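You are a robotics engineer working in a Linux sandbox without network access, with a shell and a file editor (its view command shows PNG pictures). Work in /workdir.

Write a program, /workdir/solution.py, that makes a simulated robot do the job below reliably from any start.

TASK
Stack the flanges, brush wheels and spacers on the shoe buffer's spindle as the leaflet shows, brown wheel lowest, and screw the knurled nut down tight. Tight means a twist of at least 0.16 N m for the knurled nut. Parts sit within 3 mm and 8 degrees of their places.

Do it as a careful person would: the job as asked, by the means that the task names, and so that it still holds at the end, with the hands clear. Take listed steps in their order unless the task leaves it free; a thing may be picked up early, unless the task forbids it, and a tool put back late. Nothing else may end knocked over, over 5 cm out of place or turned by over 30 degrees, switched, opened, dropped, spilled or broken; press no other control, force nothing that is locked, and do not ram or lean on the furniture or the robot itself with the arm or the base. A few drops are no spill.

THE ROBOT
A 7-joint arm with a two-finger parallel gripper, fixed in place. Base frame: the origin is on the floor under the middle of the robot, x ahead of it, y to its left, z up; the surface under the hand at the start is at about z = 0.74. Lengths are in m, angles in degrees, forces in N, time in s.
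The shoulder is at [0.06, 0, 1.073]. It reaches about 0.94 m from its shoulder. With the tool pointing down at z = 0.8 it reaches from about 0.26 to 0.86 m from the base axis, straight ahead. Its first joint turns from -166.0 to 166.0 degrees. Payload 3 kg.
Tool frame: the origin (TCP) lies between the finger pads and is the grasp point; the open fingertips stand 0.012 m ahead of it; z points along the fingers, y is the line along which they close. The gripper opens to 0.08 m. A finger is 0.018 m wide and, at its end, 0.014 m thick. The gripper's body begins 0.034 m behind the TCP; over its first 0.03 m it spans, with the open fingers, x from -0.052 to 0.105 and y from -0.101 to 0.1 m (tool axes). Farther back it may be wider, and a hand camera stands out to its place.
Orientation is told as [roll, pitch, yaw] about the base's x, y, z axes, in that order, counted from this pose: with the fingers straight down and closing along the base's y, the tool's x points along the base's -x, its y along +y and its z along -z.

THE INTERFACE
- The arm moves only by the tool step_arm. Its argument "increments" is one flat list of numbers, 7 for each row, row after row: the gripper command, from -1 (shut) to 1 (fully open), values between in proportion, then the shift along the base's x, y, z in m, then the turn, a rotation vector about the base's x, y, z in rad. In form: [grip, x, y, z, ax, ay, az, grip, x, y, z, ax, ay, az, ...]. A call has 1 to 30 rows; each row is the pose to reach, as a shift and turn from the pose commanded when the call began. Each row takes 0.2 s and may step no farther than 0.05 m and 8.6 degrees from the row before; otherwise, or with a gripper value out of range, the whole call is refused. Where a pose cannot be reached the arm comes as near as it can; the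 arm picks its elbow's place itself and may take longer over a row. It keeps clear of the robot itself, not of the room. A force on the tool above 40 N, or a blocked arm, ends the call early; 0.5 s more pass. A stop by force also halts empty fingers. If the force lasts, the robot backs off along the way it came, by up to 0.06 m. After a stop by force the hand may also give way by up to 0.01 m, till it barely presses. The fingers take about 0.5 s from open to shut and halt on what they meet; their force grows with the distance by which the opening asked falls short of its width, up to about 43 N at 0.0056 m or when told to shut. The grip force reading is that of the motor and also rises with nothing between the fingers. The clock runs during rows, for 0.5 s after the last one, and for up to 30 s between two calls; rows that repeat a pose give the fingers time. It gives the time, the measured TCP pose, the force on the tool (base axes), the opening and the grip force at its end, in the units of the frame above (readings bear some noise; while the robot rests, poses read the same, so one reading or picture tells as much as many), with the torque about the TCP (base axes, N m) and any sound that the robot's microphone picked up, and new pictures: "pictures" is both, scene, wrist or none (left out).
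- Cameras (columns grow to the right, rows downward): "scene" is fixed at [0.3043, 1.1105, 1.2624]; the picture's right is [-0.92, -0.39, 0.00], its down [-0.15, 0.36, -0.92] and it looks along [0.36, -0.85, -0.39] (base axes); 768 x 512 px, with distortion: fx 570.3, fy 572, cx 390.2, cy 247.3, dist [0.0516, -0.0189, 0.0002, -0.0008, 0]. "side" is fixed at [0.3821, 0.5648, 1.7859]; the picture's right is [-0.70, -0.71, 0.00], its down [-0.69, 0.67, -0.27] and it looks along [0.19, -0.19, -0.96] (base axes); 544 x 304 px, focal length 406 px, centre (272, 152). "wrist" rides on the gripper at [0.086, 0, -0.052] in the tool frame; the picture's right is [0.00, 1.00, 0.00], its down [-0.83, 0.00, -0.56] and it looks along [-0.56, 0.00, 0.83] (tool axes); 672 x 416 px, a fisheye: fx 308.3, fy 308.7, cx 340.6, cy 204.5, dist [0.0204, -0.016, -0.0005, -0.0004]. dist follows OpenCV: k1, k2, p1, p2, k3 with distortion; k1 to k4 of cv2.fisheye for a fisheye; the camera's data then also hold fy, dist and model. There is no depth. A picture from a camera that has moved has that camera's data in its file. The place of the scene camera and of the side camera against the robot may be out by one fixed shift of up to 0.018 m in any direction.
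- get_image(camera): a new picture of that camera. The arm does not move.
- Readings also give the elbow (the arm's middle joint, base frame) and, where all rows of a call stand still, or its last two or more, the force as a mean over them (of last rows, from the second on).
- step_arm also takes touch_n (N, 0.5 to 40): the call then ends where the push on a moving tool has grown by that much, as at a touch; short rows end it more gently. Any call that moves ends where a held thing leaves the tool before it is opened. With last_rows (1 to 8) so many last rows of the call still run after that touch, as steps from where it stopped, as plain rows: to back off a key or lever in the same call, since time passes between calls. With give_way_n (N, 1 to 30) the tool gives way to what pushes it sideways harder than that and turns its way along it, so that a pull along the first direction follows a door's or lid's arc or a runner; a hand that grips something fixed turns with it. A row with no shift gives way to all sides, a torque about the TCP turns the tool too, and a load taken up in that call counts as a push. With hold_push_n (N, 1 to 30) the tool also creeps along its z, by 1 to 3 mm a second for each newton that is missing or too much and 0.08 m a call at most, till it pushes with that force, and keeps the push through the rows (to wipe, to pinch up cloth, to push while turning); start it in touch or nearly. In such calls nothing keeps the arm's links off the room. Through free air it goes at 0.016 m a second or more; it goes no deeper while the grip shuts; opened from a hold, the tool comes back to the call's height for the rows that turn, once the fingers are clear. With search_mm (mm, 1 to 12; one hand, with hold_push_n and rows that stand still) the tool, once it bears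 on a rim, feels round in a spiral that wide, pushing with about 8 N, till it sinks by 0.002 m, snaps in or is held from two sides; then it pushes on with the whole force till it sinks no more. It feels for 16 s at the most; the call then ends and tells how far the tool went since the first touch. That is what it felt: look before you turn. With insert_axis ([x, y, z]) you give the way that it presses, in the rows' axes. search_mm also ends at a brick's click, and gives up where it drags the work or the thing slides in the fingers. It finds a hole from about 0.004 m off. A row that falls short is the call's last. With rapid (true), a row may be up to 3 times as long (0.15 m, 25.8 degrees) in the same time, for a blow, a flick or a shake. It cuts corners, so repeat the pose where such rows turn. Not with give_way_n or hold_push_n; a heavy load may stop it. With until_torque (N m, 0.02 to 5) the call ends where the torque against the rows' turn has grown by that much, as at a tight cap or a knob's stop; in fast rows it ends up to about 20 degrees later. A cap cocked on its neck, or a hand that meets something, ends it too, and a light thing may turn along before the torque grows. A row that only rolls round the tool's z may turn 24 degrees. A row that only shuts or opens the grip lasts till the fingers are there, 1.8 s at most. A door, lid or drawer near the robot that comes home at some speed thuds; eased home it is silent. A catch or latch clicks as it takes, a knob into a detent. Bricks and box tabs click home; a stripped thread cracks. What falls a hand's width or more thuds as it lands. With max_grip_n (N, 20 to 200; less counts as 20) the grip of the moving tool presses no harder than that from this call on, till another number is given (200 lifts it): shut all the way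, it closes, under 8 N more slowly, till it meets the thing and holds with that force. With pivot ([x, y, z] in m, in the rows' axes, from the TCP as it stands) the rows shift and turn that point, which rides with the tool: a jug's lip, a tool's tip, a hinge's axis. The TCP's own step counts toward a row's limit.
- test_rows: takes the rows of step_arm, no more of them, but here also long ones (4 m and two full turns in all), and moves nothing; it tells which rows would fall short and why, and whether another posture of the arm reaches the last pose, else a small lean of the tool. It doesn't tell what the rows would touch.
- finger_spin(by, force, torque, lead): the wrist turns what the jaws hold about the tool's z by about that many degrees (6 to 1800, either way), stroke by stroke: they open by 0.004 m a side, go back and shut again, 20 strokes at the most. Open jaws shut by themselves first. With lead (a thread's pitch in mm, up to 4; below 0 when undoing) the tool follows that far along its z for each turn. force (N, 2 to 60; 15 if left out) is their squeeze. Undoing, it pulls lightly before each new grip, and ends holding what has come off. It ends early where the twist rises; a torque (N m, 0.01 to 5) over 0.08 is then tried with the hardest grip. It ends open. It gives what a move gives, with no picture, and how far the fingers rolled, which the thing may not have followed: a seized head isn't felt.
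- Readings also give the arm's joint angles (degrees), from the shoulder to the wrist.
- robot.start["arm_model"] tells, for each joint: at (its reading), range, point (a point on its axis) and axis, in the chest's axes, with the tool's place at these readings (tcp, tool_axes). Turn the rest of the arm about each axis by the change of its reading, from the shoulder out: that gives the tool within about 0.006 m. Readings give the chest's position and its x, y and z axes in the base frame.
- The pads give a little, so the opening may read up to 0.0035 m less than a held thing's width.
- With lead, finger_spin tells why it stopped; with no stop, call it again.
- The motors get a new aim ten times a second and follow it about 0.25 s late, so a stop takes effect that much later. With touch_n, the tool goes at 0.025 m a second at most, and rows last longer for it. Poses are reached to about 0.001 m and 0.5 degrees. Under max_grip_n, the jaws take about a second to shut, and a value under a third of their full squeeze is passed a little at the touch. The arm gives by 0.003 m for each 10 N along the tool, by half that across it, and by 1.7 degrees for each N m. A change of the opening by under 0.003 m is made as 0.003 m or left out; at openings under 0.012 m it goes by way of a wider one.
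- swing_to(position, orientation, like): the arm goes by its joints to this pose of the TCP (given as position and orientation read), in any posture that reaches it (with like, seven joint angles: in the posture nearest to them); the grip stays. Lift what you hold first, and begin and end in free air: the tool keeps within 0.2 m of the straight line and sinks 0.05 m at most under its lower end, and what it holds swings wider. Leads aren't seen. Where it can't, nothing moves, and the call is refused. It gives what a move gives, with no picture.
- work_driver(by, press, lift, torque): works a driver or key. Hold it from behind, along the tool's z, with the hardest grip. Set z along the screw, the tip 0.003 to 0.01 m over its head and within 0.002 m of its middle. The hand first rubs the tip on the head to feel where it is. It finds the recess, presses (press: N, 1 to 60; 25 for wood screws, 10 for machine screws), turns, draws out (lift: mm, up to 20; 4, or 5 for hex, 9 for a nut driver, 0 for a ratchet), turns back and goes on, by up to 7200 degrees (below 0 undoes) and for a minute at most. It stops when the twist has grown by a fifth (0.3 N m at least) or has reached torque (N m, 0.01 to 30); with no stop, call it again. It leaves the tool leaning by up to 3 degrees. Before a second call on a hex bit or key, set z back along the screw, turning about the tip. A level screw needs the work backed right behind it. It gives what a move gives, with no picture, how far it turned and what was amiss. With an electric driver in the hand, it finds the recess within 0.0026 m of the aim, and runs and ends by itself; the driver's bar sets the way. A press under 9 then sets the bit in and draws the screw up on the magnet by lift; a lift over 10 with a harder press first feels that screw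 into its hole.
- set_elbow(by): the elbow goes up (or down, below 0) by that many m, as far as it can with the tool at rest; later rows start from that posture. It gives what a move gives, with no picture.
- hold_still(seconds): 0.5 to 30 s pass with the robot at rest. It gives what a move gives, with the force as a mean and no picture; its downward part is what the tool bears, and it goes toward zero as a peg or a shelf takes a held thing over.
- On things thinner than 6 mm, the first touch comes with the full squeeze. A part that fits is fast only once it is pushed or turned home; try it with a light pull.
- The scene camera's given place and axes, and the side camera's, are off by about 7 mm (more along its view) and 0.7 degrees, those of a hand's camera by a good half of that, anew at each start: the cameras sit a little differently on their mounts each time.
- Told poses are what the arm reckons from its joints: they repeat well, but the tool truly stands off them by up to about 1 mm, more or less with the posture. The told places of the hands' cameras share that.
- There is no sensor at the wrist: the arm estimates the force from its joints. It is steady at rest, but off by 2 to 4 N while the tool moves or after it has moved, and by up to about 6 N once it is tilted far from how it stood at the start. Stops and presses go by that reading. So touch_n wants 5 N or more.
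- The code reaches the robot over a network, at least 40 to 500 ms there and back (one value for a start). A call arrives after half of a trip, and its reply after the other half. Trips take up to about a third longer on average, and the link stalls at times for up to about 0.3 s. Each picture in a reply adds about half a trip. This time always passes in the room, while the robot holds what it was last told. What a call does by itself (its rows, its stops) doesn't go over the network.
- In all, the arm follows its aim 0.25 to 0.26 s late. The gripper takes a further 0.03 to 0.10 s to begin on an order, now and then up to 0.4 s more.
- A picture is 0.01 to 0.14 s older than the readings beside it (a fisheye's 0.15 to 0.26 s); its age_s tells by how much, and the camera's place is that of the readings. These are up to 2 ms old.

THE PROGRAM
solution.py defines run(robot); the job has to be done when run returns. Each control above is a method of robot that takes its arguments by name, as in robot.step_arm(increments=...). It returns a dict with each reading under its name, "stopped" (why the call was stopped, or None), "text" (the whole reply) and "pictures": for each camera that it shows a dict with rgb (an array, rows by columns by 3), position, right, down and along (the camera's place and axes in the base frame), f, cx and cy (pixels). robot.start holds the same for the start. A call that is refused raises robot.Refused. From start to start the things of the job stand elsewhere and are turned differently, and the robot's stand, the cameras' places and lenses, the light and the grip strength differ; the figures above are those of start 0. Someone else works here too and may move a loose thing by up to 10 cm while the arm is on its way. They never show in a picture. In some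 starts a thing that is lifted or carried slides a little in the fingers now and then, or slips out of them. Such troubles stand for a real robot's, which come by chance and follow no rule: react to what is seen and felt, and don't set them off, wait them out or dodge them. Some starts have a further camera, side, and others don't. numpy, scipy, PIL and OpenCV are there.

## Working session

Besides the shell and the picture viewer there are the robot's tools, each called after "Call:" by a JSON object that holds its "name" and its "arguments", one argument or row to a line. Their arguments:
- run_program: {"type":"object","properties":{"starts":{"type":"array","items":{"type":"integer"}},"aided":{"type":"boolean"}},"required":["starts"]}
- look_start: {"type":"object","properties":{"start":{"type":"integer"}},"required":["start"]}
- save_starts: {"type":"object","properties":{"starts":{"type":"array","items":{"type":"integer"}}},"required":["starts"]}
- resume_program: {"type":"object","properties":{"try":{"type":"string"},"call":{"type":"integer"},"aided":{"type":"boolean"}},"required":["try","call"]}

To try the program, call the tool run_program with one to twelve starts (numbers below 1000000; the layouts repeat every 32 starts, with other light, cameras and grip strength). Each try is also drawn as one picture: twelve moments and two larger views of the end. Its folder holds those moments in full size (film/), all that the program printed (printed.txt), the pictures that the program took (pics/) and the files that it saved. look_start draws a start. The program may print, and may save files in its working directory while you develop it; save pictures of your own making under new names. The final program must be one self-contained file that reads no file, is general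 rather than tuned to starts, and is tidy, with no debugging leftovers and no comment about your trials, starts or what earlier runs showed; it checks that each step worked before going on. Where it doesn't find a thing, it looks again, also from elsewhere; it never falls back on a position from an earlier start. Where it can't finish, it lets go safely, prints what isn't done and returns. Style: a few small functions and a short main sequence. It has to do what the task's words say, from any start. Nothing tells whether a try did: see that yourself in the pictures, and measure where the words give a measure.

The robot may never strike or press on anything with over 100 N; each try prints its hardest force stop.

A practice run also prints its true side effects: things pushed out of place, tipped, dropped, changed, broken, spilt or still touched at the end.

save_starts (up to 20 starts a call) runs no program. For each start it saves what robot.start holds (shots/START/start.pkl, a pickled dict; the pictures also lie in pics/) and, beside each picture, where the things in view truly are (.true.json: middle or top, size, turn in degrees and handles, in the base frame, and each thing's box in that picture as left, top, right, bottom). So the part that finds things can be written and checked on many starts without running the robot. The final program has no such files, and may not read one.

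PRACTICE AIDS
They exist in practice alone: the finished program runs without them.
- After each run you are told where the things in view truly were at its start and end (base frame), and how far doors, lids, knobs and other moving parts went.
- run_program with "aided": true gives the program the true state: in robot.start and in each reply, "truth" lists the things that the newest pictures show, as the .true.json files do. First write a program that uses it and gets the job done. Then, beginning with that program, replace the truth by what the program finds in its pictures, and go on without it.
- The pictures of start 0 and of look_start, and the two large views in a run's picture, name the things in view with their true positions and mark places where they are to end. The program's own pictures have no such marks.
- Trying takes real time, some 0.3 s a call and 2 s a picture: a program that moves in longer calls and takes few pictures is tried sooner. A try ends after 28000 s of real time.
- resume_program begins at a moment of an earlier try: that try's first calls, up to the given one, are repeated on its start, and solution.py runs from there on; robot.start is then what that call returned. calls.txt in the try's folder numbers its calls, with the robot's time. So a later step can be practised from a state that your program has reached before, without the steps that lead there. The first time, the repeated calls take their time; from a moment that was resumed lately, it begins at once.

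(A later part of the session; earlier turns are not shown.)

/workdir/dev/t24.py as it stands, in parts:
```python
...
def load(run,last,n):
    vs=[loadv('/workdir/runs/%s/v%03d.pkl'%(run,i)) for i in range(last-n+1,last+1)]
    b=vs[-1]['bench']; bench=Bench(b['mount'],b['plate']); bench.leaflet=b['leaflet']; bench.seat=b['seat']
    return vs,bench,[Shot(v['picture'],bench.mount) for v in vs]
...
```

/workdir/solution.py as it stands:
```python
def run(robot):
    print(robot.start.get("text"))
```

```bash
cd /workdir && grep -nE '^  #(7[1-9]|8[0-9]|9[0-3]|12[0-9]|13[0-5]) |^\*\* ' runs/026_start78/log.txt | cut -c1-200; grep -n "LOW_VIEW" src/d_plan.py; python3 - <<'EOF'
import json,glob,numpy as np
A=sorted(glob.glob('runs/025_start78/pics/*wrist.json'));B=sorted(glob.glob('runs/026_start78/pics/*wrist.json'))
print(len(A),len(B)); print(open(A[20]).read()[:700])
for a,b in zip(A,B):
    x,y=json.load(open(a)),json.load(open(b))
    print(a[-14:-11],x['position'],np.round((np.array(x['position'])-y['position'])*1000,1))
EOF
```

```text
48:** pick brass flange [0.706 0.238 0.74 ] [50. -6.  0.] 0.019
79:** pick brown brush wheel [0.429 0.144 0.74 ] [51.  0.  0.] 0.095
109:** pick spacer [0.718 0.111 0.74 ] [ 30. -12.   0.] 0.017
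110:  #71 164 jaws<pick<work_once p=[0.59, 0.1695, 1.0199] y=65.3 t=-0.0 F=[0.7, 0.0, 0.6] Tz=-0.07 w=0.0419 g=0 q=[16, 5, 1, 121, 0, 55, -47] 
112:  #72 167 swing<travel<pick p=[0.7179, 0.111, 1.0199] y=29.8 t=-12.0 F=[-0.1, 1.4, 0.1] Tz=-0.05 w=0.0419 g=0 q=[11, 31, 0, 80, -4, 80, -18] 
113:  #73 176 go<pick<work_once p=[0.7169, 0.1111, 0.8258] y=29.8 t=-12.1 F=[1.3, 0.4, 1.9] Tz=0.02 w=0.0419 g=0 q=[11, 44, 0, 88, -5, 60, -16] 
114:  #74 PIC 22 ['picture', 'see_face', 'pick']
116:  #75 178 go<pick<work_once p=[0.7187, 0.1107, 0.8109] y=29.2 t=-12.0 F=[1.3, 1.1, 1.7] Tz=-0.16 w=0.0419 g=0 q=[10, 46, 0, 87, -4, 59, -16] 
117:  #76 181 go<pick<work_once p=[0.7182, 0.1117, 0.756] y=29.7 t=-12.1 F=[0.7, 1.4, 2.0] Tz=-0.04 w=0.0419 g=0 q=[11, 52, 0, 85, -5, 54, -16] 
118:  #77 PIC 23 ['picture', 'see_face', 'pick']
120:  #78 183 jaws<pick<work_once p=[0.7182, 0.1117, 0.7562] y=29.7 t=-12.1 F=[0.8, 1.3, 2.1] Tz=-0.04 w=0.0269 g=22 q=[11, 52, 0, 85, -5, 54, -16] 
121:  #79 PIC 24 ['picture', 'see_face', 'pick']
124:  #80 187 go<to_height<rise p=[0.7178, 0.1116, 1.0201] y=29.7 t=-12.0 F=[0.0, 1.6, -1.9] Tz=-0.25 w=0.0269 g=22 q=[10, 31, 1, 80, -4, 80, -18] 
125:  #81 191 go<travel<lower_onto p=[0.5883, 0.1691, 1.0193] y=37.9 t=-11.9 F=[2.4, -0.5, 0.1] Tz=-0.22 w=0.0269 g=22 q=[14, 10, 5, 111, -5, 70, -16] 
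127:  #82 192 swing<travel<lower_onto p=[0.5886, 0.1687, 1.0202] y=37.8 t=-11.9 F=[1.1, 0.0, -0.9] Tz=-0.23 w=0.0269 g=22 q=[19, 10, 0, 111, -4, 70, -17] 
128:  #83 194 go<lower_onto<thread_on p=[0.5886, 0.1701, 0.9635] y=37.9 t=-11.9 F=[1.0, -0.3, 0.3] Tz=-0.05 w=0.0269 g=22 q=[19, 14, 0, 114, -4, 63, -17] 
129:  #84 PIC 25 ['picture', 'see_height', 'lower_onto']
131:  #85 196 go<lower_onto<thread_on p=[0.5891, 0.1693, 0.949] y=37.9 t=-12.0 F=[0.6, 1.1, 1.2] Tz=-0.01 w=0.0269 g=22 q=[19, 16, 0, 115, -5, 61, -16] 
132:  #86 200 go<lower_onto<thread_on p=[0.589, 0.1692, 0.8965] y=37.4 t=-12.0 F=[2.1, -0.4, 2.4] Tz=-0.03 w=0.0269 g=22 q=[19, 20, 0, 117, -5, 55, -15] 
133:  #87 202 jaws<work_once p=[0.589, 0.1692, 0.8967] y=37.4 t=-12.0 F=[1.9, -0.5, 2.5] Tz=-0.03 w=0.0797 g=0 q=[19, 20, 0, 117, -5, 55, -15] 
134:  #88 204 go<to_height<over_seat p=[0.5885, 0.1692, 0.9609] y=37.4 t=-12.0 F=[1.1, 1.6, -0.2] Tz=-0.03 w=0.0797 g=0 q=[18, 14, 0, 114, -5, 62, -16] 
135:  #89 206 go<over_seat<settle p=[0.5892, 0.1706, 0.9611] y=37.5 t=-0.2 F=[1.9, -0.2, 1.5] Tz=-0.05 w=0.0797 g=0 q=[17, 9, 1, 124, 0, 47, -19] 
136:  #90 PIC 26 ['picture', 'see_height', 'over_seat']
138:  #91 208 go<to_height<rise p=[0.5888, 0.1705, 1.0199] y=37.5 t=-0.2 F=[1.1, 0.0, -0.1] Tz=-0.09 w=0.0797 g=0 q=[16, 5, 1, 121, 0, 55, -20] 
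139:  #92 209 jaws<let_go p=[0.5888, 0.1705, 1.0197] y=37.5 t=-0.2 F=[1.1, 0.0, -0.1] Tz=-0.08 w=0.0797 g=0 q=[16, 5, 1, 121, 0, 55, -20] 
140:** pick black brush wheel [0.581 0.52  0.74 ] [75.  0.  0.] 0.122
141:  #93 212 jaws<pick<work_once p=[0.5888, 0.1706, 1.0197] y=37.5 t=-0.2 F=[1.1, 0.1, -0.1] Tz=-0.08 w=0.0698 g=0 q=[16, 5, 1, 121, 0, 55, -20] 
170:** pick spacer [0.448 0.24  0.74 ] [62.  0.  0.] 0.037
179:  #120 PIC 33 ['picture', 'see_face', 'pick']
181:  #121 280 jaws<pick<work_once p=[0.4483, 0.2397, 0.7542] y=61.4 t=0.0 F=[0.4, 0.5, 3.2] Tz=0.0 w=0.0272 g=22 q=[32, 26, 0, 143, -1, 11, -29] 
182:  #122 PIC 34 ['picture', 'see_face', 'pick']
185:  #123 285 go<to_height<rise p=[0.4479, 0.2394, 1.0205] y=61.3 t=-0.2 F=[-0.3, -0.1, -0.9] Tz=-0.1 w=0.0272 g=22 q=[30, -12, 2, 140, 0, 52, -30] 
186:  #124 288 go<travel<lower_onto p=[0.5894, 0.1701, 1.0192] y=47.8 t=-0.2 F=[0.5, -0.3, 0.5] Tz=-0.06 w=0.0272 g=22 q=[22, 5, -5, 121, 0, 55, -30] 
188:  #125 290 swing<travel<lower_onto p=[0.5895, 0.1693, 1.0202] y=47.9 t=-0.2 F=[0.1, 1.1, 0.2] Tz=-0.12 w=0.0272 g=22 q=[22, 5, -5, 120, 0, 55, -30] 
189:  #126 291 go<lower_onto<thread_on p=[0.5889, 0.17, 0.9619] y=47.9 t=0.3 F=[1.3, 0.8, 1.9] Tz=0.02 w=0.0272 g=22 q=[22, 9, -4, 124, 1, 46, -31] 
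190:  #127 PIC 35 ['picture', 'see_height', 'lower_onto']
192:  #128 294 go<lower_onto<thread_on p=[0.5894, 0.1692, 0.9464] y=47.9 t=0.2 F=[0.4, -0.6, 1.8] Tz=-0.08 w=0.0272 g=22 q=[18, 10, 0, 125, 0, 44, -30] 
193:  #129 298 go<lower_onto<thread_on p=[0.5891, 0.1697, 0.8976] y=47.5 t=-0.1 F=[4.7, 0.3, 2.7] Tz=-0.03 w=0.0272 g=22 q=[18, 16, 0, 126, 0, 38, -30] 
194:  #130 300 jaws<work_once p=[0.5888, 0.1698, 0.8971] y=47.5 t=-0.1 F=[0.3, -0.2, 1.3] Tz=-0.05 w=0.0800 g=0 q=[18, 16, 0, 126, 0, 38, -29] 
195:  #131 302 go<to_height<over_seat p=[0.5885, 0.1695, 0.9614] y=47.5 t=-0.1 F=[0.7, 1.3, 0.6] Tz=-0.13 w=0.0800 g=0 q=[18, 9, 0, 124, 0, 47, -29] 
196:  #132 PIC 36 ['picture', 'see_height', 'over_seat']
198:  #133 304 go<to_height<rise p=[0.5885, 0.1697, 1.0192] y=47.5 t=-0.0 F=[1.0, 1.4, -0.1] Tz=-0.12 w=0.0800 g=0 q=[18, 4, 0, 121, 0, 55, -30] 
199:  #134 305 jaws<let_go p=[0.5885, 0.1697, 1.019] y=47.5 t=-0.0 F=[1.0, 1.4, 0.0] Tz=-0.12 w=0.0800 g=0 q=[18, 4, 0, 121, 0, 55, -30] 
200:** pick cream wool wheel [ 0.516 -0.02   0.74 ] [27.  0.  0.] 0.128
201:  #135 307 jaws<pick<work_once p=[0.5885, 0.1697, 1.019] y=47.5 t=-0.0 F=[1.0, 1.4, 0.0] Tz=-0.11 w=0.0701 g=0 q=[18, 4, 0, 121, 0, 55, -30] 
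230:** pick brass flange [0.663 0.391 0.74 ] [63.  0.  0.] 0.093
260:** pick knurled nut [0.484 0.318 0.74 ] [67.  0.  0.] 0.086
7:LOW_VIEW = 7       # tilt beyond which the camera is too low to see the top of a held part
179:        return plain + 45 * (grasp.tilt > LOW_VIEW) + 100 * askew(grasp) + 5 * righting(part, grasp)[1]
54 54
{"position": [0.3751, 0.0762, 0.8233], "right": [-0.7801, 0.6256, 0.0026], "down": [0.5172, 0.6426, 0.5653], "along": [0.352, 0.4423, -0.8249], "f": 308.3, "cx": 340.6, "cy": 204.5, "fy": 308.7, "dist": [0.0204, -0.016, -0.0005, -0.0004], "model": "fisheye", "age_s": 0.212}
000 [0.3903, -0.2003, 1.1916] [0. 0. 0.]
002 [0.3337, 0.189, 1.1224] [0.4 0.6 0.3]
004 [0.3459, 0.3682, 1.1226] [1.7 0.2 0. ]
007 [0.3454, 0.1677, 1.1231] [0.9 0.7 0.3]
009 [0.3726, -0.0343, 1.1229] [0.7 0.7 0.3]
012 [0.5239, 0.2312, 1.0726] [ 1.  -0.2 -0.2]
015 [0.5245, 0.2312, 0.9689] [1.6 0.5 0.7]
019 [0.5089, 0.1213, 1.0729] [ 0.   0.4 -0.5]
022 [0.5092, 0.1216, 0.969] [1.3 0.8 0.9]
026 [0.6143, 0.0874, 1.0729] [ 0.9  0.5 -0.2]
029 [0.6137, 0.0875, 0.969] [ 0.3  0.4 -0.3]
033 [0.6664, 0.1852, 1.0726] [ 0.8  0.3 -0.4]
036 [0.6667, 0.1847, 0.9685] [ 1.4  0.2 -0.6]
044 [0.6542, 0.1756, 0.886] [ 1.2 -0.3  0.3]
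048 [0.6537, 0.1751, 0.816] [ 0.1 -1.   0.2]
050 [0.6537, 0.1751, 0.8161] [ 0.2 -1.   0.2]
057 [0.5334, 0.1104, 1.0238] [-0.3  0.  -0.9]
063 [0.5344, 0.1105, 1.0225] [ 0.2  0.  -0.1]
071 [0.3753, 0.0768, 0.8942] [-0.1 -0.7  0.3]
074 [0.3751, 0.0764, 0.8228] [-0.6 -0.5 -1.4]
077 [0.3751, 0.0762, 0.8233] [-0.7 -0.7 -0.9]
083 [0.5529, 0.0915, 1.0314] [-0.2 -0.8 -0.5]
089 [0.5525, 0.0928, 1.0136] [-0.4  1.9  0.6]
097 [0.6526, 0.0763, 0.8952] [-0.3  0.2 -0.2]
100 [0.6544, 0.0753, 0.8256] [ 0.7 -1.3  0. ]
102 [0.6546, 0.0749, 0.8254] [ 0.9 -1.7 -0.3]
108 [0.5304, 0.126, 1.0339] [0.  1.4 1. ]
115 [0.521, 0.118, 1.0145] [ 0.4 -0.9  0.4]
122 [0.5571, 0.4367, 0.8941] [ 0.  -0.8  1.2]
126 [0.5565, 0.4365, 0.8238] [ 0.  -0.2 -0.5]
128 [0.5564, 0.4365, 0.8238] [-0.1 -0.2 -0.6]
134 [0.5235, 0.1128, 1.0322] [-0.5  0.   0.6]
140 [0.5238, 0.1131, 1.0133] [-1.   0.2 -0.3]
147 [0.407, 0.1648, 0.8769] [0.2 0.4 0.1]
150 [0.4073, 0.1631, 0.807] [ 1.1 -1.1  0.1]
152 [0.4073, 0.1631, 0.807] [ 1.5 -1.4  0. ]
158 [0.53, 0.1074, 1.0152] [-0.1  0.8  0.9]
163 [0.5302, 0.1069, 1.0135] [ 0.8 -0.2 -0.4]
170 [0.4395, -0.059, 0.893] [ 1.1 -0.5 -0.3]
174 [0.4397, -0.0589, 0.8237] [-0.3 -0.2  0. ]
176 [0.4397, -0.0589, 0.8237] [ 0.1 -1.   0.3]
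181 [0.527, 0.1118, 1.0324] [2.5 0.  1.8]
187 [0.5268, 0.1108, 1.0147] [ 1.  -1.2  0.6]
194 [0.6231, 0.3148, 0.8767] [-0.1 -0.1  0.7]
197 [0.6239, 0.3147, 0.8059] [-0.6 -0.1 -0.6]
199 [0.6238, 0.3147, 0.806] [-0.8  0.  -0.6]
205 [0.5306, 0.1065, 1.014] [-1.1  0.6  0. ]
210 [0.531, 0.1069, 1.0141] [0.1 0.4 0.6]
217 [0.4501, 0.2375, 0.8819] [ 0.9 -1.7  0.7]
220 [0.45, 0.2375, 0.8121] [ 0.8 -0.5  0.5]
222 [0.45, 0.2375, 0.8121] [ 0.8 -0.5  0.6]
228 [0.5313, 0.1072, 1.0205] [0.1 0.8 1.6]
233 [0.5304, 0.1064, 1.013] [-0.5 -0.1 -0.6]
280 [0.5464, 0.0958, 1.0136] [-8.6  4.9 -0.2]
```

Call:
{"name": "resume_program", "arguments": {
  "try": "025_start78",
  "call": 86
}}

```text
start 78: the program ran to its end; ended at 201 s after 0 calls; force stops 1, the hardest at 114 N; side effects: spindle spacer is still touched; picture: runs/031_start78/film.png
truly, at the start (base frame, m): brass flange middle [0.664, 0.391, 0.744], turned 101.0 degrees; brown brush wheel middle [0.431, 0.143, 0.758], turned 135.0 degrees; spacer middle [0.449, 0.239, 0.745], turned 46.0 degrees; black brush wheel middle [0.581, 0.52, 0.758], turned 4.0 degrees; spacer middle [0.719, 0.111, 0.745], turned 65.0 degrees; cream wool wheel middle [0.517, -0.019, 0.758], turned 75.0 degrees; brass flange middle [0.707, 0.237, 0.744], turned 55.0 degrees; knurled nut middle [0.485, 0.317, 0.749], turned 157.0 degrees
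truly, at the end (base frame, m): brass flange middle [0.664, 0.391, 0.744], turned 101.0 degrees; brown brush wheel middle [0.59, 0.17, 0.792], turned 151.0 degrees; spacer middle [0.449, 0.239, 0.745], turned 46.0 degrees; black brush wheel middle [0.581, 0.52, 0.758], turned 4.0 degrees; spacer middle [0.59, 0.17, 0.886], turned 72.0 degrees; cream wool wheel middle [0.517, -0.019, 0.758], turned 75.0 degrees; brass flange middle [0.59, 0.17, 0.77], turned 49.0 degrees; knurled nut middle [0.485, 0.317, 0.749], turned 157.0 degrees; leaflet middle [0.916, 0.184, 0.873], turned -86.0 degrees
clock: 201.2
position: [0.5893, 0.1702, 0.897]
orientation: [0.1, 11.9, 37.7]
ft_force: [1.6, -0.5, 1.0]
ft_torque: [0.08, -0.02, 0.07]
gripper_width: 0.0269
grasp_force: 22.5
joint angles: [18.4, 20.4, 0.4, 116.4, -4.7, 54.7, -15.7]
elbow: [0.2382, 0.0599, 1.34]
joints allow a turn about the tool's z of: [140.0, -200.0]
chest position: [-0.0, -0.0, 1.0731]
chest axes: [[1.0, 0.0, 0.0], [0.0, 1.0, 0.0], [0.0, 0.0, 1.0]]
stops so far: 1, the hardest at 114 N
```

Call:
{"name": "resume_program", "arguments": {
  "try": "025_start78",
  "call": 85
}}

```text
start 78: the program ran to its end; ended at 197 s after 0 calls; force stops 1, the hardest at 114 N; side effects: spindle spacer is still touched; picture: runs/032_start78/film.png
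truly, at the start (base frame, m): brass flange middle [0.664, 0.391, 0.744], turned 101.0 degrees; brown brush wheel middle [0.431, 0.143, 0.758], turned 135.0 degrees; spacer middle [0.449, 0.239, 0.745], turned 46.0 degrees; black brush wheel middle [0.581, 0.52, 0.758], turned 4.0 degrees; spacer middle [0.719, 0.111, 0.745], turned 65.0 degrees; cream wool wheel middle [0.517, -0.019, 0.758], turned 75.0 degrees; brass flange middle [0.707, 0.237, 0.744], turned 55.0 degrees; knurled nut middle [0.485, 0.317, 0.749], turned 157.0 degrees
truly, at the end (base frame, m): brass flange middle [0.664, 0.391, 0.744], turned 101.0 degrees; brown brush wheel middle [0.59, 0.17, 0.792], turned 151.0 degrees; spacer middle [0.449, 0.239, 0.745], turned 46.0 degrees; black brush wheel middle [0.581, 0.52, 0.758], turned 4.0 degrees; spacer middle [0.59, 0.171, 0.937], turned 72.0 degrees; cream wool wheel middle [0.517, -0.019, 0.758], turned 75.0 degrees; brass flange middle [0.59, 0.17, 0.77], turned 49.0 degrees; knurled nut middle [0.485, 0.317, 0.749], turned 157.0 degrees; leaflet middle [0.916, 0.184, 0.873], turned -86.0 degrees
clock: 196.8
position: [0.5891, 0.1704, 0.9477]
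orientation: [0.1, 11.9, 37.7]
ft_force: [2.0, 0.3, 1.7]
ft_torque: [-0.02, 0.15, -0.13]
gripper_width: 0.0269
grasp_force: 22.5
joint angles: [18.6, 15.7, 0.3, 114.9, -4.3, 60.8, -16.3]
elbow: [0.2162, 0.0529, 1.355]
joints allow a turn about the tool's z of: [140.0, -200.0]
chest position: [-0.0, -0.0, 1.0731]
chest axes: [[1.0, 0.0, 0.0], [0.0, 1.0, 0.0], [0.0, 0.0, 1.0]]
stops so far: 1, the hardest at 114 N
```

Call:
{"name": "resume_program", "arguments": {
  "try": "025_start78",
  "call": 57
}}

```text
start 78: the program ran to its end; ended at 137 s after 0 calls; force stops 1, the hardest at 114 N; side effects: spindle stiff is still touched; picture: runs/033_start78/film.png
truly, at the start (base frame, m): brass flange middle [0.664, 0.391, 0.744], turned 101.0 degrees; brown brush wheel middle [0.431, 0.143, 0.758], turned 135.0 degrees; spacer middle [0.449, 0.239, 0.745], turned 46.0 degrees; black brush wheel middle [0.581, 0.52, 0.758], turned 4.0 degrees; spacer middle [0.719, 0.111, 0.745], turned 65.0 degrees; cream wool wheel middle [0.517, -0.019, 0.758], turned 75.0 degrees; brass flange middle [0.707, 0.237, 0.744], turned 55.0 degrees; knurled nut middle [0.485, 0.317, 0.749], turned 157.0 degrees
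truly, at the end (base frame, m): brass flange middle [0.664, 0.391, 0.744], turned 101.0 degrees; brown brush wheel middle [0.43, 0.143, 0.758], turned 135.0 degrees; spacer middle [0.449, 0.239, 0.745], turned 46.0 degrees; black brush wheel middle [0.581, 0.52, 0.758], turned 4.0 degrees; spacer middle [0.719, 0.111, 0.745], turned 65.0 degrees; cream wool wheel middle [0.517, -0.019, 0.758], turned 75.0 degrees; brass flange middle [0.59, 0.17, 0.77], turned 49.0 degrees; knurled nut middle [0.485, 0.317, 0.749], turned 157.0 degrees
clock: 137.0
position: [0.43, 0.1433, 0.7713]
orientation: [0.1, -0.3, 51.3]
ft_force: [0.9, 0.9, -0.3]
mean force: [-0.08, 0.06, 3.11]
ft_torque: [-0.13, 0.04, -0.08]
gripper_width: 0.0563
grasp_force: 22.0
joint angles: [20.1, 18.1, 0.9, 154.4, -0.4, 7.3, -30.0]
elbow: [0.225, 0.0618, 1.3479]
joints allow a turn about the tool's z of: [200.0, -230.0]
chest position: [-0.0002, -0.0002, 1.0731]
chest axes: [[1.0, 0.0, 0.0002], [0.0, 1.0, 0.0002], [-0.0002, -0.0002, 1.0]]
stops so far: 1, the hardest at 114 N
stopped in row 1: the force on the tool passed its limit at 114 N (the readings are from after the stop); the commanded pose is now the measured one
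```

```bash
cd /workdir && sed -n 40,108p runs/026_start78/log.txt | cut -c1-200
```

```text
   part brass flange [0.6632 0.3913 0.74  ] 0.85 None
   part brass flange [0.7057 0.2376 0.74  ] 0.84 None
   part brown brush wheel [0.4295 0.1438 0.74  ] 0.84 None
   part spacer [0.4482 0.2401 0.74  ] 0.83 None
   part cream wool wheel [ 0.5157 -0.0199  0.74  ] 0.77 None
   part knurled nut [0.4845 0.3176 0.74  ] 0.73 None
   part spacer [0.7182 0.1113 0.74  ] 0.70 None
   rest []
** pick brass flange [0.706 0.238 0.74 ] [50. -6.  0.] 0.019
  #28 68 jaws<pick<work_once p=[0.5811, 0.1667, 0.9161] y=-167.3 t=-0.1 F=[0.2, 0.6, 0.3] Tz=-0.16 w=0.0579 g=0 q=[17, 12, 1, 128, 0, 40, -175] 
  #29 70 go<to_height<rise p=[0.5814, 0.1671, 1.0198] y=-167.3 t=-0.1 F=[0.4, 0.1, 0.5] Tz=-0.11 w=0.0579 g=0 q=[16, 3, 2, 123, 0, 54, -175] 
   want [0.7055 0.2373 1.02  ] 50 -6 [ 21.  31.   0.  82.  -3.  73. -28.]
  #30 75 swing<travel<pick p=[0.7057, 0.2373, 1.0203] y=50.4 t=-6.2 F=[0.6, 0.3, 0.5] Tz=0.01 w=0.0579 g=0 q=[21, 31, 0, 81, -3, 73, -28] 
  #31 84 go<pick<work_once p=[0.7056, 0.2369, 0.8245] y=49.9 t=-5.8 F=[0.6, 0.4, 2.3] Tz=0.11 w=0.0579 g=0 q=[20, 45, 0, 88, -4, 52, -27] 
  #32 PIC 12 ['picture', 'see_face', 'pick']
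   face [0.7065 0.2373 0.748 ] [ 0.0008 -0.0003  0.008 ] 0.95 True None
  #33 86 go<pick<work_once p=[0.7062, 0.2372, 0.8093] y=50.3 t=-6.2 F=[0.6, 0.4, 0.4] Tz=-0.18 w=0.0579 g=0 q=[20, 47, 0, 87, -4, 52, -27] 
  #34 89 go<pick<work_once p=[0.7057, 0.2375, 0.7546] y=50.2 t=-5.8 F=[1.1, 0.2, 2.8] Tz=-0.03 w=0.0579 g=0 q=[20, 52, 0, 86, -4, 47, -26] 
  #35 PIC 13 ['picture', 'see_face', 'pick']
   face [0.7072 0.2376 0.748 ] [0.0008 0.0003 0.008 ] 0.89 True None
  #36 91 jaws<pick<work_once p=[0.7056, 0.2376, 0.7547] y=50.2 t=-5.8 F=[1.1, 0.3, 2.8] Tz=-0.04 w=0.0426 g=22 q=[20, 52, 0, 86, -4, 47, -26] 
  #37 PIC 14 ['picture', 'see_face', 'pick']
   face [0.7065 0.2386 0.748 ] [0.     0.0013 0.008 ] 0.87 True None
   held [-2.8 -0.  14.5]
  #38 96 go<to_height<rise p=[0.7063, 0.2373, 1.0201] y=50.2 t=-5.8 F=[0.9, 0.8, -0.6] Tz=-0.18 w=0.0426 g=22 q=[20, 31, 2, 82, -4, 73, -28] 
  #39 99 go<travel<lower_onto p=[0.5889, 0.1691, 1.0203] y=47.8 t=-5.8 F=[1.2, 1.2, -1.3] Tz=-0.19 w=0.0426 g=22 q=[17, 7, 1, 116, -3, 62, -28] 
   want [0.5886 0.1691 1.02  ] 48 -6 [ 19.   7.   0. 116.  -3.  62. -28.]
  #40 100 swing<travel<lower_onto p=[0.5886, 0.169, 1.0196] y=47.8 t=-6.1 F=[2.1, 1.0, -0.3] Tz=-0.19 w=0.0426 g=22 q=[17, 7, 1, 116, -4, 62, -27] 
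  #41 102 go<lower_onto<thread_on p=[0.5884, 0.169, 0.9632] y=47.8 t=-6.0 F=[1.1, 0.3, 0.5] Tz=-0.17 w=0.0426 g=22 q=[17, 11, 1, 120, -4, 54, -27] 
  #42 PIC 15 ['picture', 'see_height', 'lower_onto']
   height brass flange [0.5893 0.1699 0.9485] dz -0 score 0.82 None
  #43 104 go<lower_onto<thread_on p=[0.5885, 0.1691, 0.9464] y=47.8 t=-6.0 F=[-0.1, 1.3, 1.3] Tz=-0.05 w=0.0426 g=22 q=[17, 13, 1, 120, -4, 52, -27] 
  #44 108 go<lower_onto<thread_on p=[0.5886, 0.1695, 0.8971] y=47.8 t=-5.9 F=[-0.1, 0.8, 0.8] Tz=0.01 w=0.0426 g=22 q=[17, 18, 1, 122, -4, 46, -26] 
  #45 110 jaws<work_once p=[0.5886, 0.1695, 0.8973] y=47.8 t=-5.9 F=[-0.1, 0.8, 1.6] Tz=0.02 w=0.0797 g=0 q=[17, 18, 1, 122, -4, 46, -26] heard: thud
  #46 112 go<to_height<over_seat p=[0.5885, 0.1692, 0.961] y=47.8 t=-6.0 F=[0.0, 0.1, -1.5] Tz=-0.08 w=0.0797 g=0 q=[17, 11, 2, 120, -4, 54, -27] 
  #47 PIC 16 ['picture', 'see_height', 'over_seat']
   height brass flange [0.5895 0.1701 0.766 ] dz 2 score 0.71 None
  #48 114 go<to_height<rise p=[0.5889, 0.1691, 1.0203] y=47.8 t=-6.1 F=[0.5, -0.2, -0.4] Tz=-0.15 w=0.0797 g=0 q=[17, 7, 2, 116, -4, 62, -27] 
  #49 116 jaws<let_go p=[0.5889, 0.1692, 1.0202] y=47.8 t=-6.1 F=[0.5, -0.2, -0.4] Tz=-0.15 w=0.0797 g=0 q=[17, 7, 2, 116, -4, 62, -27] 
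** pick brown brush wheel [0.429 0.144 0.74 ] [51.  0.  0.] 0.095
  #50 118 jaws<pick<work_once p=[0.5889, 0.1692, 1.0202] y=47.8 t=-6.1 F=[0.5, -0.3, -0.4] Tz=-0.16 w=0.0694 g=0 q=[17, 7, 2, 116, -4, 62, -27] 
   want [0.4295 0.1438 1.02  ] 51 0 [ 21. -23.   0. 150.  -0.  52. -30.]
  #51 120 swing<travel<pick p=[0.429, 0.1434, 1.0202] y=51.3 t=-0.2 F=[1.6, 0.8, 0.6] Tz=0.03 w=0.0694 g=0 q=[21, -23, 0, 150, 0, 53, -30] 
  #52 128 go<pick<work_once p=[0.4299, 0.1444, 0.8409] y=51.3 t=-0.1 F=[0.4, 0.1, 1.2] Tz=-0.12 w=0.0694 g=0 q=[21, 4, 1, 157, 0, 20, -30] 
  #53 PIC 17 ['picture', 'see_face', 'pick']
   face [0.43   0.1438 0.776 ] [0.0005 0.     0.036 ] 0.84 True None
  #54 131 go<pick<work_once p=[0.4298, 0.1438, 0.8258] y=51.3 t=0.5 F=[-0.4, 0.6, 0.9] Tz=-0.13 w=0.0694 g=0 q=[20, 7, 1, 157, 1, 16, -31] 
  #55 134 go<pick<work_once p=[0.4302, 0.1434, 0.7714] y=51.3 t=-0.3 F=[0.6, 0.1, 2.7] Tz=-0.02 w=0.0694 g=0 q=[21, 18, 0, 154, -1, 8, -29] 
  #56 PIC 18 ['picture', 'see_face', 'pick']
   face [0.4302 0.1436 0.776 ] [ 0.0002 -0.0003  0.036 ] 0.69 True None
  #57 136 jaws<pick<work_once p=[0.4303, 0.1434, 0.7715] y=51.3 t=-0.3 F=[0.7, 0.2, 2.7] Tz=-0.01 w=0.0560 g=22 q=[21, 18, 0, 154, -1, 8, -29] 
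  #58 PIC 19 ['picture', 'see_face', 'pick']
   face [0.4302 0.1436 0.776 ] [ 0.0002 -0.0003  0.036 ] 0.7 True None
   held [-0.2  0.1 31.5]
  #59 140 go<to_height<rise p=[0.4304, 0.1437, 1.0197] y=51.3 t=-0.3 F=[0.1, 0.1, -1.4] Tz=-0.1 w=0.0560 g=22 q=[20, -22, 1, 150, 0, 53, -30] 
  #60 144 go<travel<lower_onto p=[0.5898, 0.1699, 1.0195] y=48.0 t=-0.1 F=[-0.2, 0.1, 0.3] Tz=-0.15 w=0.0560 g=22 q=[18, 5, 0, 121, 0, 55, -30] 
   want [0.5894 0.1698 1.02  ] 65 0 [ 18.   4.   0. 121.  -0.  55. -48.]
  #61 145 swing<travel<lower_onto p=[0.5898, 0.1693, 1.0205] y=65.2 t=-0.1 F=[-0.1, 0.6, 0.4] Tz=-0.05 w=0.0560 g=22 q=[17, 4, 1, 121, 0, 55, -47] 
  #62 147 go<lower_onto<thread_on p=[0.5893, 0.1704, 0.9792] y=65.6 t=-0.1 F=[0.2, -0.6, 0.9] Tz=-0.07 w=0.0560 g=22 q=[17, 8, 1, 123, 0, 49, -48] 
  #63 PIC 20 ['picture', 'see_height', 'lower_onto']
   height brown brush wheel [0.5894 0.1706 0.9477] dz -0 score 0.67 None
  #64 149 go<lower_onto<thread_on p=[0.5888, 0.17, 0.9628] y=65.2 t=0.1 F=[0.5, -0.3, 1.6] Tz=-0.07 w=0.0560 g=22 q=[17, 9, 1, 124, 0, 47, -47] 
  #65 155 go<lower_onto<thread_on p=[0.5894, 0.1697, 0.8975] y=65.2 t=0.4 F=[0.9, -0.5, 2.8] Tz=0.0 w=0.0560 g=22 q=[17, 16, 1, 126, 0, 38, -48] 
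  #66 156 jaws<work_once p=[0.5894, 0.1698, 0.8976] y=65.2 t=0.1 F=[0.4, 0.7, 2.8] Tz=-0.02 w=0.0800 g=0 q=[17, 16, 1, 126, 0, 38, -47] 
  #67 158 go<to_height<over_seat p=[0.5896, 0.1693, 0.9609] y=65.2 t=0.4 F=[1.3, -0.1, 0.6] Tz=-0.19 w=0.0800 g=0 q=[16, 9, 1, 124, 0, 47, -48] 
  #68 PIC 21 ['picture', 'see_height', 'over_seat']
   height brown brush wheel [0.5895 0.1701 0.774 ] dz 0 score 0.56 None
  #69 160 go<to_height<rise p=[0.59, 0.1695, 1.02] y=65.3 t=-0.0 F=[0.7, 0.1, 0.5] Tz=-0.05 w=0.0800 g=0 q=[16, 4, 1, 121, 0, 55, -47] 
  #70 162 jaws<let_go p=[0.59, 0.1695, 1.0198] y=65.3 t=-0.0 F=[0.7, 0.0, 0.6] Tz=-0.05 w=0.0800 g=0 q=[16, 5, 1, 121, 0, 55, -47] 
```

```bash
cd /workdir && grep -l "passed its limit" runs/*/log.txt; grep -h "passed its limit" runs/*/log.txt | cut -c1-330; echo; grep -h "jaws<pick" runs/*/log.txt | grep -v ' g=0 ' | wc -l; grep -n "max_grip" -r src dev/*.py | head; sed -n 1,80p src/d_plan.py
```

```text
runs/017_start6/log.txt
runs/022_start58/log.txt
  #242 1010 go<drag_out<work_once p=[0.5809, 0.3828, 0.7736] y=31.3 t=-24.0 F=[1.0, 0.8, -2.0] Tz=-0.08 w=0.0799 g=0 q=[36, 55, 0, 76, 1, 73, 4] stops so far: 1, the hardest at 40 N | stopped in row 6: the force on the tool passed its limit at 40 N (the readings are from after the stop); the commanded pose is now the measured on
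  #244 619 tighten<settle<work_once p=[0.6235, 0.3397, 0.912] y=140.4 t=2.6 F=[-1.4, 3.1, 3.4] Tz=0.05 w=0.0445 g=0 q=[84, 59, -70, 95, 60, 73, -141] stops so far: 1, the hardest at 72 N | stopped: the force on the tool passed its limit at 72 N (the readings are from after the stop); the commanded pose is now the measured one | 

481
dev/e2.py:14:        a.go(g=-1,hold=5,max_grip_n=20,pictures='wrist'); a.show('gripped')
dev/e2.py:28:    a.go(g=-1,hold=5,max_grip_n=200,pictures='wrist'); a.show('gripped')


# ---------------------------------------------------------------- planning

ROOMY = 0.015      # clearance that needs no further search
TURNS, TILTS = range(-150, 231, 10), range(-48, 25, 6)
LOW_VIEW = 7       # tilt beyond which the camera is too low to see the top of a held part
HAND = np.vstack([block((-0.023, 0.023), (-0.103, 0.103), (-0.145, -PALM), 0.012),
                  block((-0.053, -0.028), (-0.019, 0.019), (-0.083, -0.039), 0.01),
                  block((0.03, 0.072), (-0.008, 0.008), (-0.098, -0.068), 0.01),
                  block((0.072, 0.11), (-0.016, 0.016), (-0.085, -0.044), 0.01)])
FINGER = np.vstack([block((-0.009, 0.009), (0, 0.015), (-0.008, FINGERTIP), 0.006),
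                    block((-0.011, 0.011), (0.008, 0.027), (-PALM, -0.014), 0.007)])


class Links:
    """The arm's kinematics, from the model in the start's readings."""

    def __init__(self, start):
        model = start["arm_model"]
        chest, axes = np.array(start["chest position"]), np.array(start["chest axes"])
        self.start, self.limits = np.radians(model["at"]), np.radians(model["range"])
        self.points = chest + np.array(model["point"]) @ axes
        self.axes = unit(np.array(model["axis"]) @ axes)
        self.tool = chest + np.array(model["tcp"]) @ axes, (np.array(model["tool_axes"]) @ axes).T

    def bearing(self, place):
        x, y = place[:2] - self.points[0, :2]
        return np.degrees(np.arctan2(y, x))

    def within_reach(self, place):
        out = place[:2] - self.points[0, :2]
        return at(self.points[0, :2] + unit(out) * np.clip(np.linalg.norm(out), 0.4, 0.72), place[2])

    def forward(self, q):
        turn, shift, points, axes = np.eye(3), np.zeros(3), [], []
        for point, axis, angle in zip(self.points, self.axes, q - self.start):
            points.append(turn @ point + shift)
            axes.append(turn @ axis)
            joint = cv2.Rodrigues(axis * angle)[0]
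            turn, shift = turn @ joint, turn @ (point - joint @ point) + shift
        return np.array(points), np.array(axes), turn @ self.tool[0] + shift, turn @ self.tool[1]

    def solve(self, place, yaw, tilt, swing=0.0):
        """Joint angles for a tool pose with the third joint at swing, or None if out of easy reach."""
        bearing, goal = self.bearing(place), tool_axes(yaw, tilt)
        q = np.radians([bearing - swing / 2, 40, swing, 100, -swing / 2, 50, bearing - yaw])
        free = [0, 1, 3, 4, 5, 6]
        for _ in range(20):
            points, axes, tcp, turn = self.forward(q)
            miss = np.r_[place - tcp, 0.3 * cv2.Rodrigues(goal @ turn.T)[0].ravel()]
            if np.linalg.norm(miss) < 4e-4:
                inside = np.minimum(q - self.limits[:, 0], self.limits[:, 1] - q).min() > 0.05
                return q if inside and q[3] > np.radians(34) else None
            jacobian = np.c_[np.cross(axes, tcp - points), 0.3 * axes][free].T
            step = jacobian.T @ np.linalg.solve(jacobian @ jacobian.T + 2e-5 * np.eye(6), miss)
            q[free] += step * min(1.0, 0.5 / np.abs(step).max())
        return None

    def balls(self, q):
        """Middles and radii of balls that enclose the forearm and the wrist."""
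        p, a, _, _ = self.forward(q)
        s = np.linspace(0, 1, 8)[:, None]
        chains = [(p[4] - a[4] * (0.22 + 0.16 * s), 0.062),
                  (p[4] + a[5] * (0.085 - 0.04 * s) - a[4] * 0.22 * s, 0.05),
                  (p[4] + a[5] * 0.08 * s, 0.056),
                  (p[4] + (p[6] - a[6] * 0.107 - p[4]) * s, 0.052),
                  (p[6] - a[6] * (0.01 + 0.14 * s), 0.046)]
        return np.vstack([c for c, _ in chains]), np.repeat([r for _, r in chains], len(s))


def post_distance(points, xy, radius, height):
    side = np.linalg.norm(points[..., :2] - xy[:2], axis=-1) - radius
    over = points[..., 2] - TABLE - height
    return np.hypot(np.maximum(side, 0), np.maximum(over, 0)) + np.minimum(np.maximum(side, over), 0)


class Bench:
    """What is known of the things on the table, and of the hand camera's mount."""
```

View /workdir/runs/033_start78/film.png

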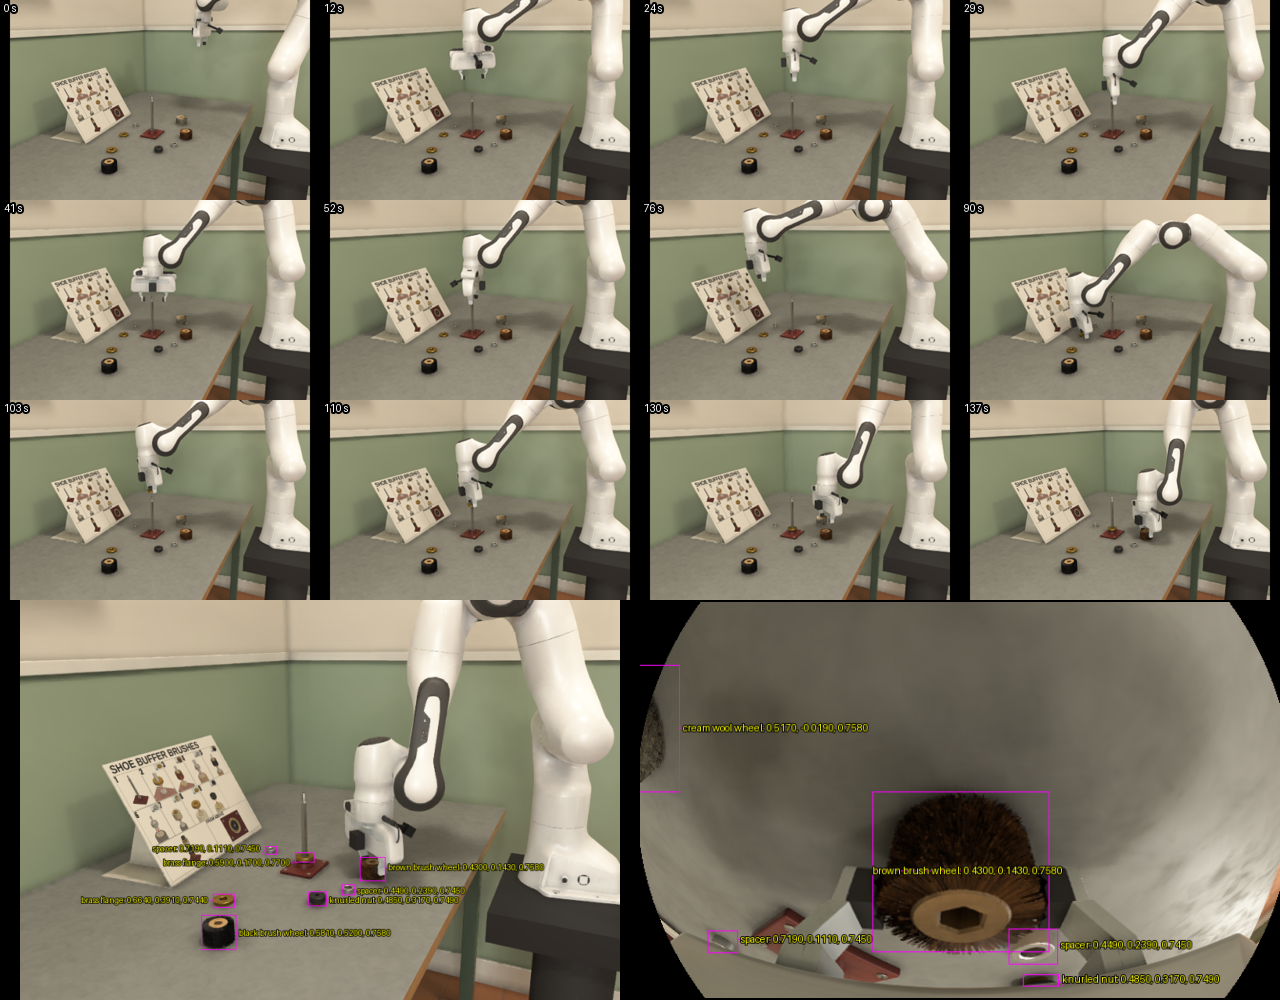

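```bash
cd /workdir && cat > dev/x_grip.py <<'EOF'
import numpy as np
def run(robot):
    def rows(openings, d=(0, 0, 0), **kw):
        n = len(openings)
        inc = [float(v) for i, o in enumerate(openings) for v in (o / 0.04 - 1, *(np.array(d) * (i + 1) / n), 0, 0, 0)]
        return robot.step_arm(increments=inc, **kw)
    def show(tag, r, t0):
        print(tag, 'dt %.1f' % (r['clock'] - t0), r['position'], 'F', r['ft_force'], 'w', r['gripper_width'], 'g', r['grasp_force'], (r['stopped'] or '')[:90])
    r = robot.start
    t = r['clock']; r = rows([0] * 3); show('same', r, t)
    home = np.array(robot.start['position'])
    rng = np.random.default_rng(0)
    modes = {
        'plain': lambda kw: rows([0] * 4, **kw),
        'ramp': lambda kw: rows([0.064, 0.0605, 0.057, 0.0535, 0.05, 0, 0], **kw),
        'limit': lambda kw: rows([0] * 6, max_grip_n=60, **kw),
    }
    for name, f in modes.items():
        for i in range(14):
            r = rows([0.07] * 2)
            r = rows([0.07] * 2, home - r['position'] + [*rng.uniform(-0.001, 0.001, 2), 0])
            t = r['clock']; r = f(dict(d=(0, 0, 0.0004), touch_n=5)); show(name, r, t)
    rows([0.07] * 2)
EOF
cp dev/x_grip.py solution.py
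```

```text
(no output)
```

Call:
{"name": "resume_program", "arguments": {
  "try": "025_start78",
  "call": 56
}}

```text
start 78: the program ran to its end; ended at 364 s after 128 calls; force stops 1, the hardest at 114 N; side effects: none; picture: runs/034_start78/film.png
truly, at the start (base frame, m): brass flange middle [0.664, 0.391, 0.744], turned 101.0 degrees; brown brush wheel middle [0.431, 0.143, 0.758], turned 135.0 degrees; spacer middle [0.449, 0.239, 0.745], turned 46.0 degrees; black brush wheel middle [0.581, 0.52, 0.758], turned 4.0 degrees; spacer middle [0.719, 0.111, 0.745], turned 65.0 degrees; cream wool wheel middle [0.517, -0.019, 0.758], turned 75.0 degrees; brass flange middle [0.707, 0.237, 0.744], turned 55.0 degrees; knurled nut middle [0.485, 0.317, 0.749], turned 157.0 degrees
truly, at the end (base frame, m): brass flange middle [0.664, 0.391, 0.744], turned 101.0 degrees; brown brush wheel middle [0.428, 0.142, 0.758], turned 142.0 degrees; spacer middle [0.449, 0.239, 0.745], turned 46.0 degrees; black brush wheel middle [0.581, 0.52, 0.758], turned 4.0 degrees; spacer middle [0.719, 0.111, 0.745], turned 65.0 degrees; cream wool wheel middle [0.517, -0.019, 0.758], turned 75.0 degrees; brass flange middle [0.59, 0.17, 0.77], turned 49.0 degrees; knurled nut middle [0.485, 0.317, 0.749], turned 157.0 degrees
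[0.1, 1.0, 1.4] w 0.057 g 21.8 
plain dt 1.8 [0.4304, 0.1441, 0.7708] F [2.1, -0.5, -0.5] w 0.057 g 21.6 
plain dt 1.9 [0.4296, 0.1434, 0.7707] F [0.9, 0.7, 0.3] w 0.0566 g 22.4 
plain dt 1.8 [0.4297, 0.1432, 0.7705] F [1.5, 0.5, 1.0] w 0.0566 g 22.2 
plain dt 1.8 [0.4302, 0.1438, 0.7704] F [0.6, 0.5, 0.3] w 0.0566 g 21.9 
plain dt 1.8 [0.4304, 0.1428, 0.7703] F [0.3, 0.6, 1.7] w 0.0566 g 22.3 
plain dt 1.8 [0.4307, 0.1449, 0.7708] F [-0.5, -0.2, 0.7] w 0.0566 g 21.9 
ramp dt 2.6 [0.4313, 0.144, 0.7709] F [0.2, -0.6, -0.2] w 0.0563 g 21.1 
ramp dt 2.9 [0.4304, 0.1437, 0.7709] F [1.2, 0.6, -0.9] w 0.0563 g 21.6 
ramp dt 2.4 [0.4293, 0.1435, 0.7709] F [2.0, 0.4, -0.1] w 0.056 g 21.7 
ramp dt 2.8 [0.4306, 0.1431, 0.7709] F [-0.1, 0.5, 1.0] w 0.056 g 20.9 
ramp dt 2.4 [0.4298, 0.1441, 0.7708] F [0.1, 0.0, 0.3] w 0.056 g 21.2 
ramp dt 7.4 [0.4314, 0.1437, 0.7707] F [-0.3, 0.5, 1.2] w 0.0563 g 22.0 
ramp dt 7.2 [0.4304, 0.143, 0.7705] F [0.5, -0.1, 1.3] w 0.056 g 21.7 
ramp dt 7.3 [0.4303, 0.1431, 0.7708] F [1.0, 0.5, 1.4] w 0.0563 g 22.4 
ramp dt 2.4 [0.4295, 0.1444, 0.7711] F [1.4, 0.2, 1.3] w 0.056 g 22.2 
ramp dt 7.2 [0.4301, 0.1438, 0.7704] F [0.3, 0.4, 1.3] w 0.0563 g 22.1 
ramp dt 2.4 [0.4289, 0.1448, 0.7706] F [0.5, 0.3, 1.2] w 0.056 g 21.6 
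ramp dt 2.6 [0.4309, 0.1431, 0.7707] F [1.1, -0.4, 1.6] w 0.056 g 22.0 
ramp dt 7.6 [0.4311, 0.1423, 0.7709] F [0.5, 0.1, 0.7] w 0.0557 g 21.5 
ramp dt 2.4 [0.4294, 0.1431, 0.7711] F [1.6, 1.0, 0.7] w 0.0557 g 21.7 
limit dt 2.2 [0.4301, 0.1439, 0.7707] F [-0.3, -1.1, -0.3] w 0.056 g 21.9 
limit dt 2.2 [0.4296, 0.1433, 0.7706] F [0.4, 0.1, 0.7] w 0.0557 g 22.1 
limit dt 2.2 [0.43, 0.1424, 0.7714] F [-0.2, 0.6, 1.2] w 0.056 g 21.9 
limit dt 2.2 [0.4292, 0.1436, 0.7705] F [0.2, -0.3, 0.7] w 0.056 g 22.3 
limit dt 2.2 [0.4298, 0.1443, 0.7705] F [0.7, 0.8, 1.4] w 0.056 g 22.1 
limit dt 2.2 [0.4297, 0.1443, 0.7708] F [0.4, 0.8, 1.0] w 0.0557 g 21.4 
limit dt 2.2 [0.4298, 0.1434, 0.7708] F [0.9, 0.1, 2.0] w 0.0557 g 21.8 
limit dt 2.2 [0.4301, 0.144, 0.7706] F [0.3, -0.5, 1.2] w 0.0557 g 22.0 
limit dt 2.2 [0.43, 0.1449, 0.7708] F [0.5, 0.3, 0.4] w 0.0557 g 21.7 
limit dt 2.2 [0.4303, 0.1437, 0.771] F [0.5, 0.5, -0.3] w 0.0557 g 22.3 
limit dt 2.2 [0.4303, 0.1437, 0.771] F [0.6, 0.5, -0.2] w 0.0557 g 21.6 
limit dt 2.2 [0.4312, 0.1442, 0.7709] F [0.1, 0.2, 0.3] w 0.056 g 22.4 
limit dt 2.2 [0.4306, 0.1433, 0.7708] F [-0.6, 0.7, 1.4] w 0.056 g 22.3 
limit dt 2.3 [0.4301, 0.1438, 0.7703] F [-0.3, -0.7, 1.2] w 0.0563 g 22.0
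```

```bash
cd /workdir && head -20 runs/034_start78/printed.txt
```

```text
same dt 1.4 [0.43, 0.1431, 0.7713] F [0.9, 0.9, -0.3] w 0.0563 g 21.7 stopped in row 1: the force on the tool passed its limit at 114 N (the readings are from a
plain dt 1.8 [0.43, 0.1432, 0.7709] F [0.1, 0.9, -0.3] w 0.056 g 22.1 
plain dt 1.8 [0.4298, 0.1427, 0.7703] F [-0.4, 0.3, 1.0] w 0.057 g 22.1 
plain dt 1.8 [0.4302, 0.144, 0.7707] F [0.1, 0.5, 0.0] w 0.057 g 22.4 
plain dt 1.8 [0.4303, 0.1441, 0.7707] F [1.2, -0.1, 1.5] w 0.057 g 21.9 
plain dt 1.8 [0.4303, 0.1441, 0.7706] F [1.3, -0.1, 1.5] w 0.057 g 21.7 
plain dt 1.8 [0.4307, 0.143, 0.7699] F [0.8, 0.9, 1.2] w 0.057 g 22.0 
plain dt 1.1 [0.4314, 0.1426, 0.7701] F [0.3, 0.1, 0.6] w 0.057 g 22.0 stopped in row 1: the force on the tool changed by as much as was asked; the commanded pos
plain dt 1.9 [0.4312, 0.1425, 0.7706] F [0.1, 1.0, 1.4] w 0.057 g 21.8 
plain dt 1.8 [0.4304, 0.1441, 0.7708] F [2.1, -0.5, -0.5] w 0.057 g 21.6 
plain dt 1.9 [0.4296, 0.1434, 0.7707] F [0.9, 0.7, 0.3] w 0.0566 g 22.4 
plain dt 1.8 [0.4297, 0.1432, 0.7705] F [1.5, 0.5, 1.0] w 0.0566 g 22.2 
plain dt 1.8 [0.4302, 0.1438, 0.7704] F [0.6, 0.5, 0.3] w 0.0566 g 21.9 
plain dt 1.8 [0.4304, 0.1428, 0.7703] F [0.3, 0.6, 1.7] w 0.0566 g 22.3 
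plain dt 1.8 [0.4307, 0.1449, 0.7708] F [-0.5, -0.2, 0.7] w 0.0566 g 21.9 
ramp dt 2.6 [0.4313, 0.144, 0.7709] F [0.2, -0.6, -0.2] w 0.0563 g 21.1 
ramp dt 2.9 [0.4304, 0.1437, 0.7709] F [1.2, 0.6, -0.9] w 0.0563 g 21.6 
ramp dt 2.4 [0.4293, 0.1435, 0.7709] F [2.0, 0.4, -0.1] w 0.056 g 21.7 
ramp dt 2.8 [0.4306, 0.1431, 0.7709] F [-0.1, 0.5, 1.0] w 0.056 g 20.9 
ramp dt 2.4 [0.4298, 0.1441, 0.7708] F [0.1, 0.0, 0.3] w 0.056 g 21.2 
```

```bash
cd /workdir && cat > dev/x_grip.py <<'EOF'
import numpy as np
def run(robot):
    def rows(openings, d=(0, 0, 0), turn=0.0, **kw):
        n = len(openings)
        inc = [float(v) for i, o in enumerate(openings) for v in (o / 0.04 - 1, *(np.array(d) * (i + 1) / n), 0, 0, turn * (i + 1) / n)]
        return robot.step_arm(increments=inc, **kw)
    def show(tag, r, t0):
        print(tag, 'dt %.1f' % (r['clock'] - t0), 'F', r['ft_force'], 'w', r['gripper_width'], 'g', r['grasp_force'], (r['stopped'] or '')[:90])
    r = robot.start
    t = r['clock']; r = rows([0] * 3, max_grip_n=20); show('same state, max 20', r, t)
    t = r['clock']; r = rows([0] * 3, max_grip_n=200); show('then 200', r, t)
    home, yaw0 = np.array(robot.start['position']), robot.start['orientation'][2]
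    r = rows([0.08] * 2); r = rows([0.08] * 3, (0, 0, 0.06))
    for m in (200, 60, 40, 20):
        r = rows([0.08] * 2, max_grip_n=200)
        t = r['clock']; r = rows([0], max_grip_n=m); show('air %d' % m, r, t)
    r = rows([0.07] * 2, max_grip_n=200); r = rows([0.07] * 4, home - r['position'])
    rng = np.random.default_rng(1)
    modes = {
        'plain': lambda kw: rows([0] * 3, max_grip_n=200, **kw),
        'max20': lambda kw: rows([0] * 3, max_grip_n=20, **kw),
        'near': lambda kw: rows([0.0605, 0.056, 0], max_grip_n=200, **kw),
    }
    count = {k: [0, 0] for k in modes}
    for i in range(70):
        for name, f in modes.items():
            r = rows([0.07] * 1, max_grip_n=200)
            r = rows([0.07] * 2, home - r['position'] + [*rng.uniform(-0.001, 0.001, 2), 0], np.radians(yaw0 + rng.uniform(-6, 6) - r['orientation'][2]))
            t = r['clock']; r = f(dict(d=(0, 0, 0.0004), touch_n=5))
            count[name][0] += 1
            if r['stopped'] or i == 0:
                count[name][1] += bool(r['stopped']); show(name, r, t)
    rows([0.07] * 2)
    print(count)
EOF
cp dev/x_grip.py solution.py
```

```text
(no output)
```

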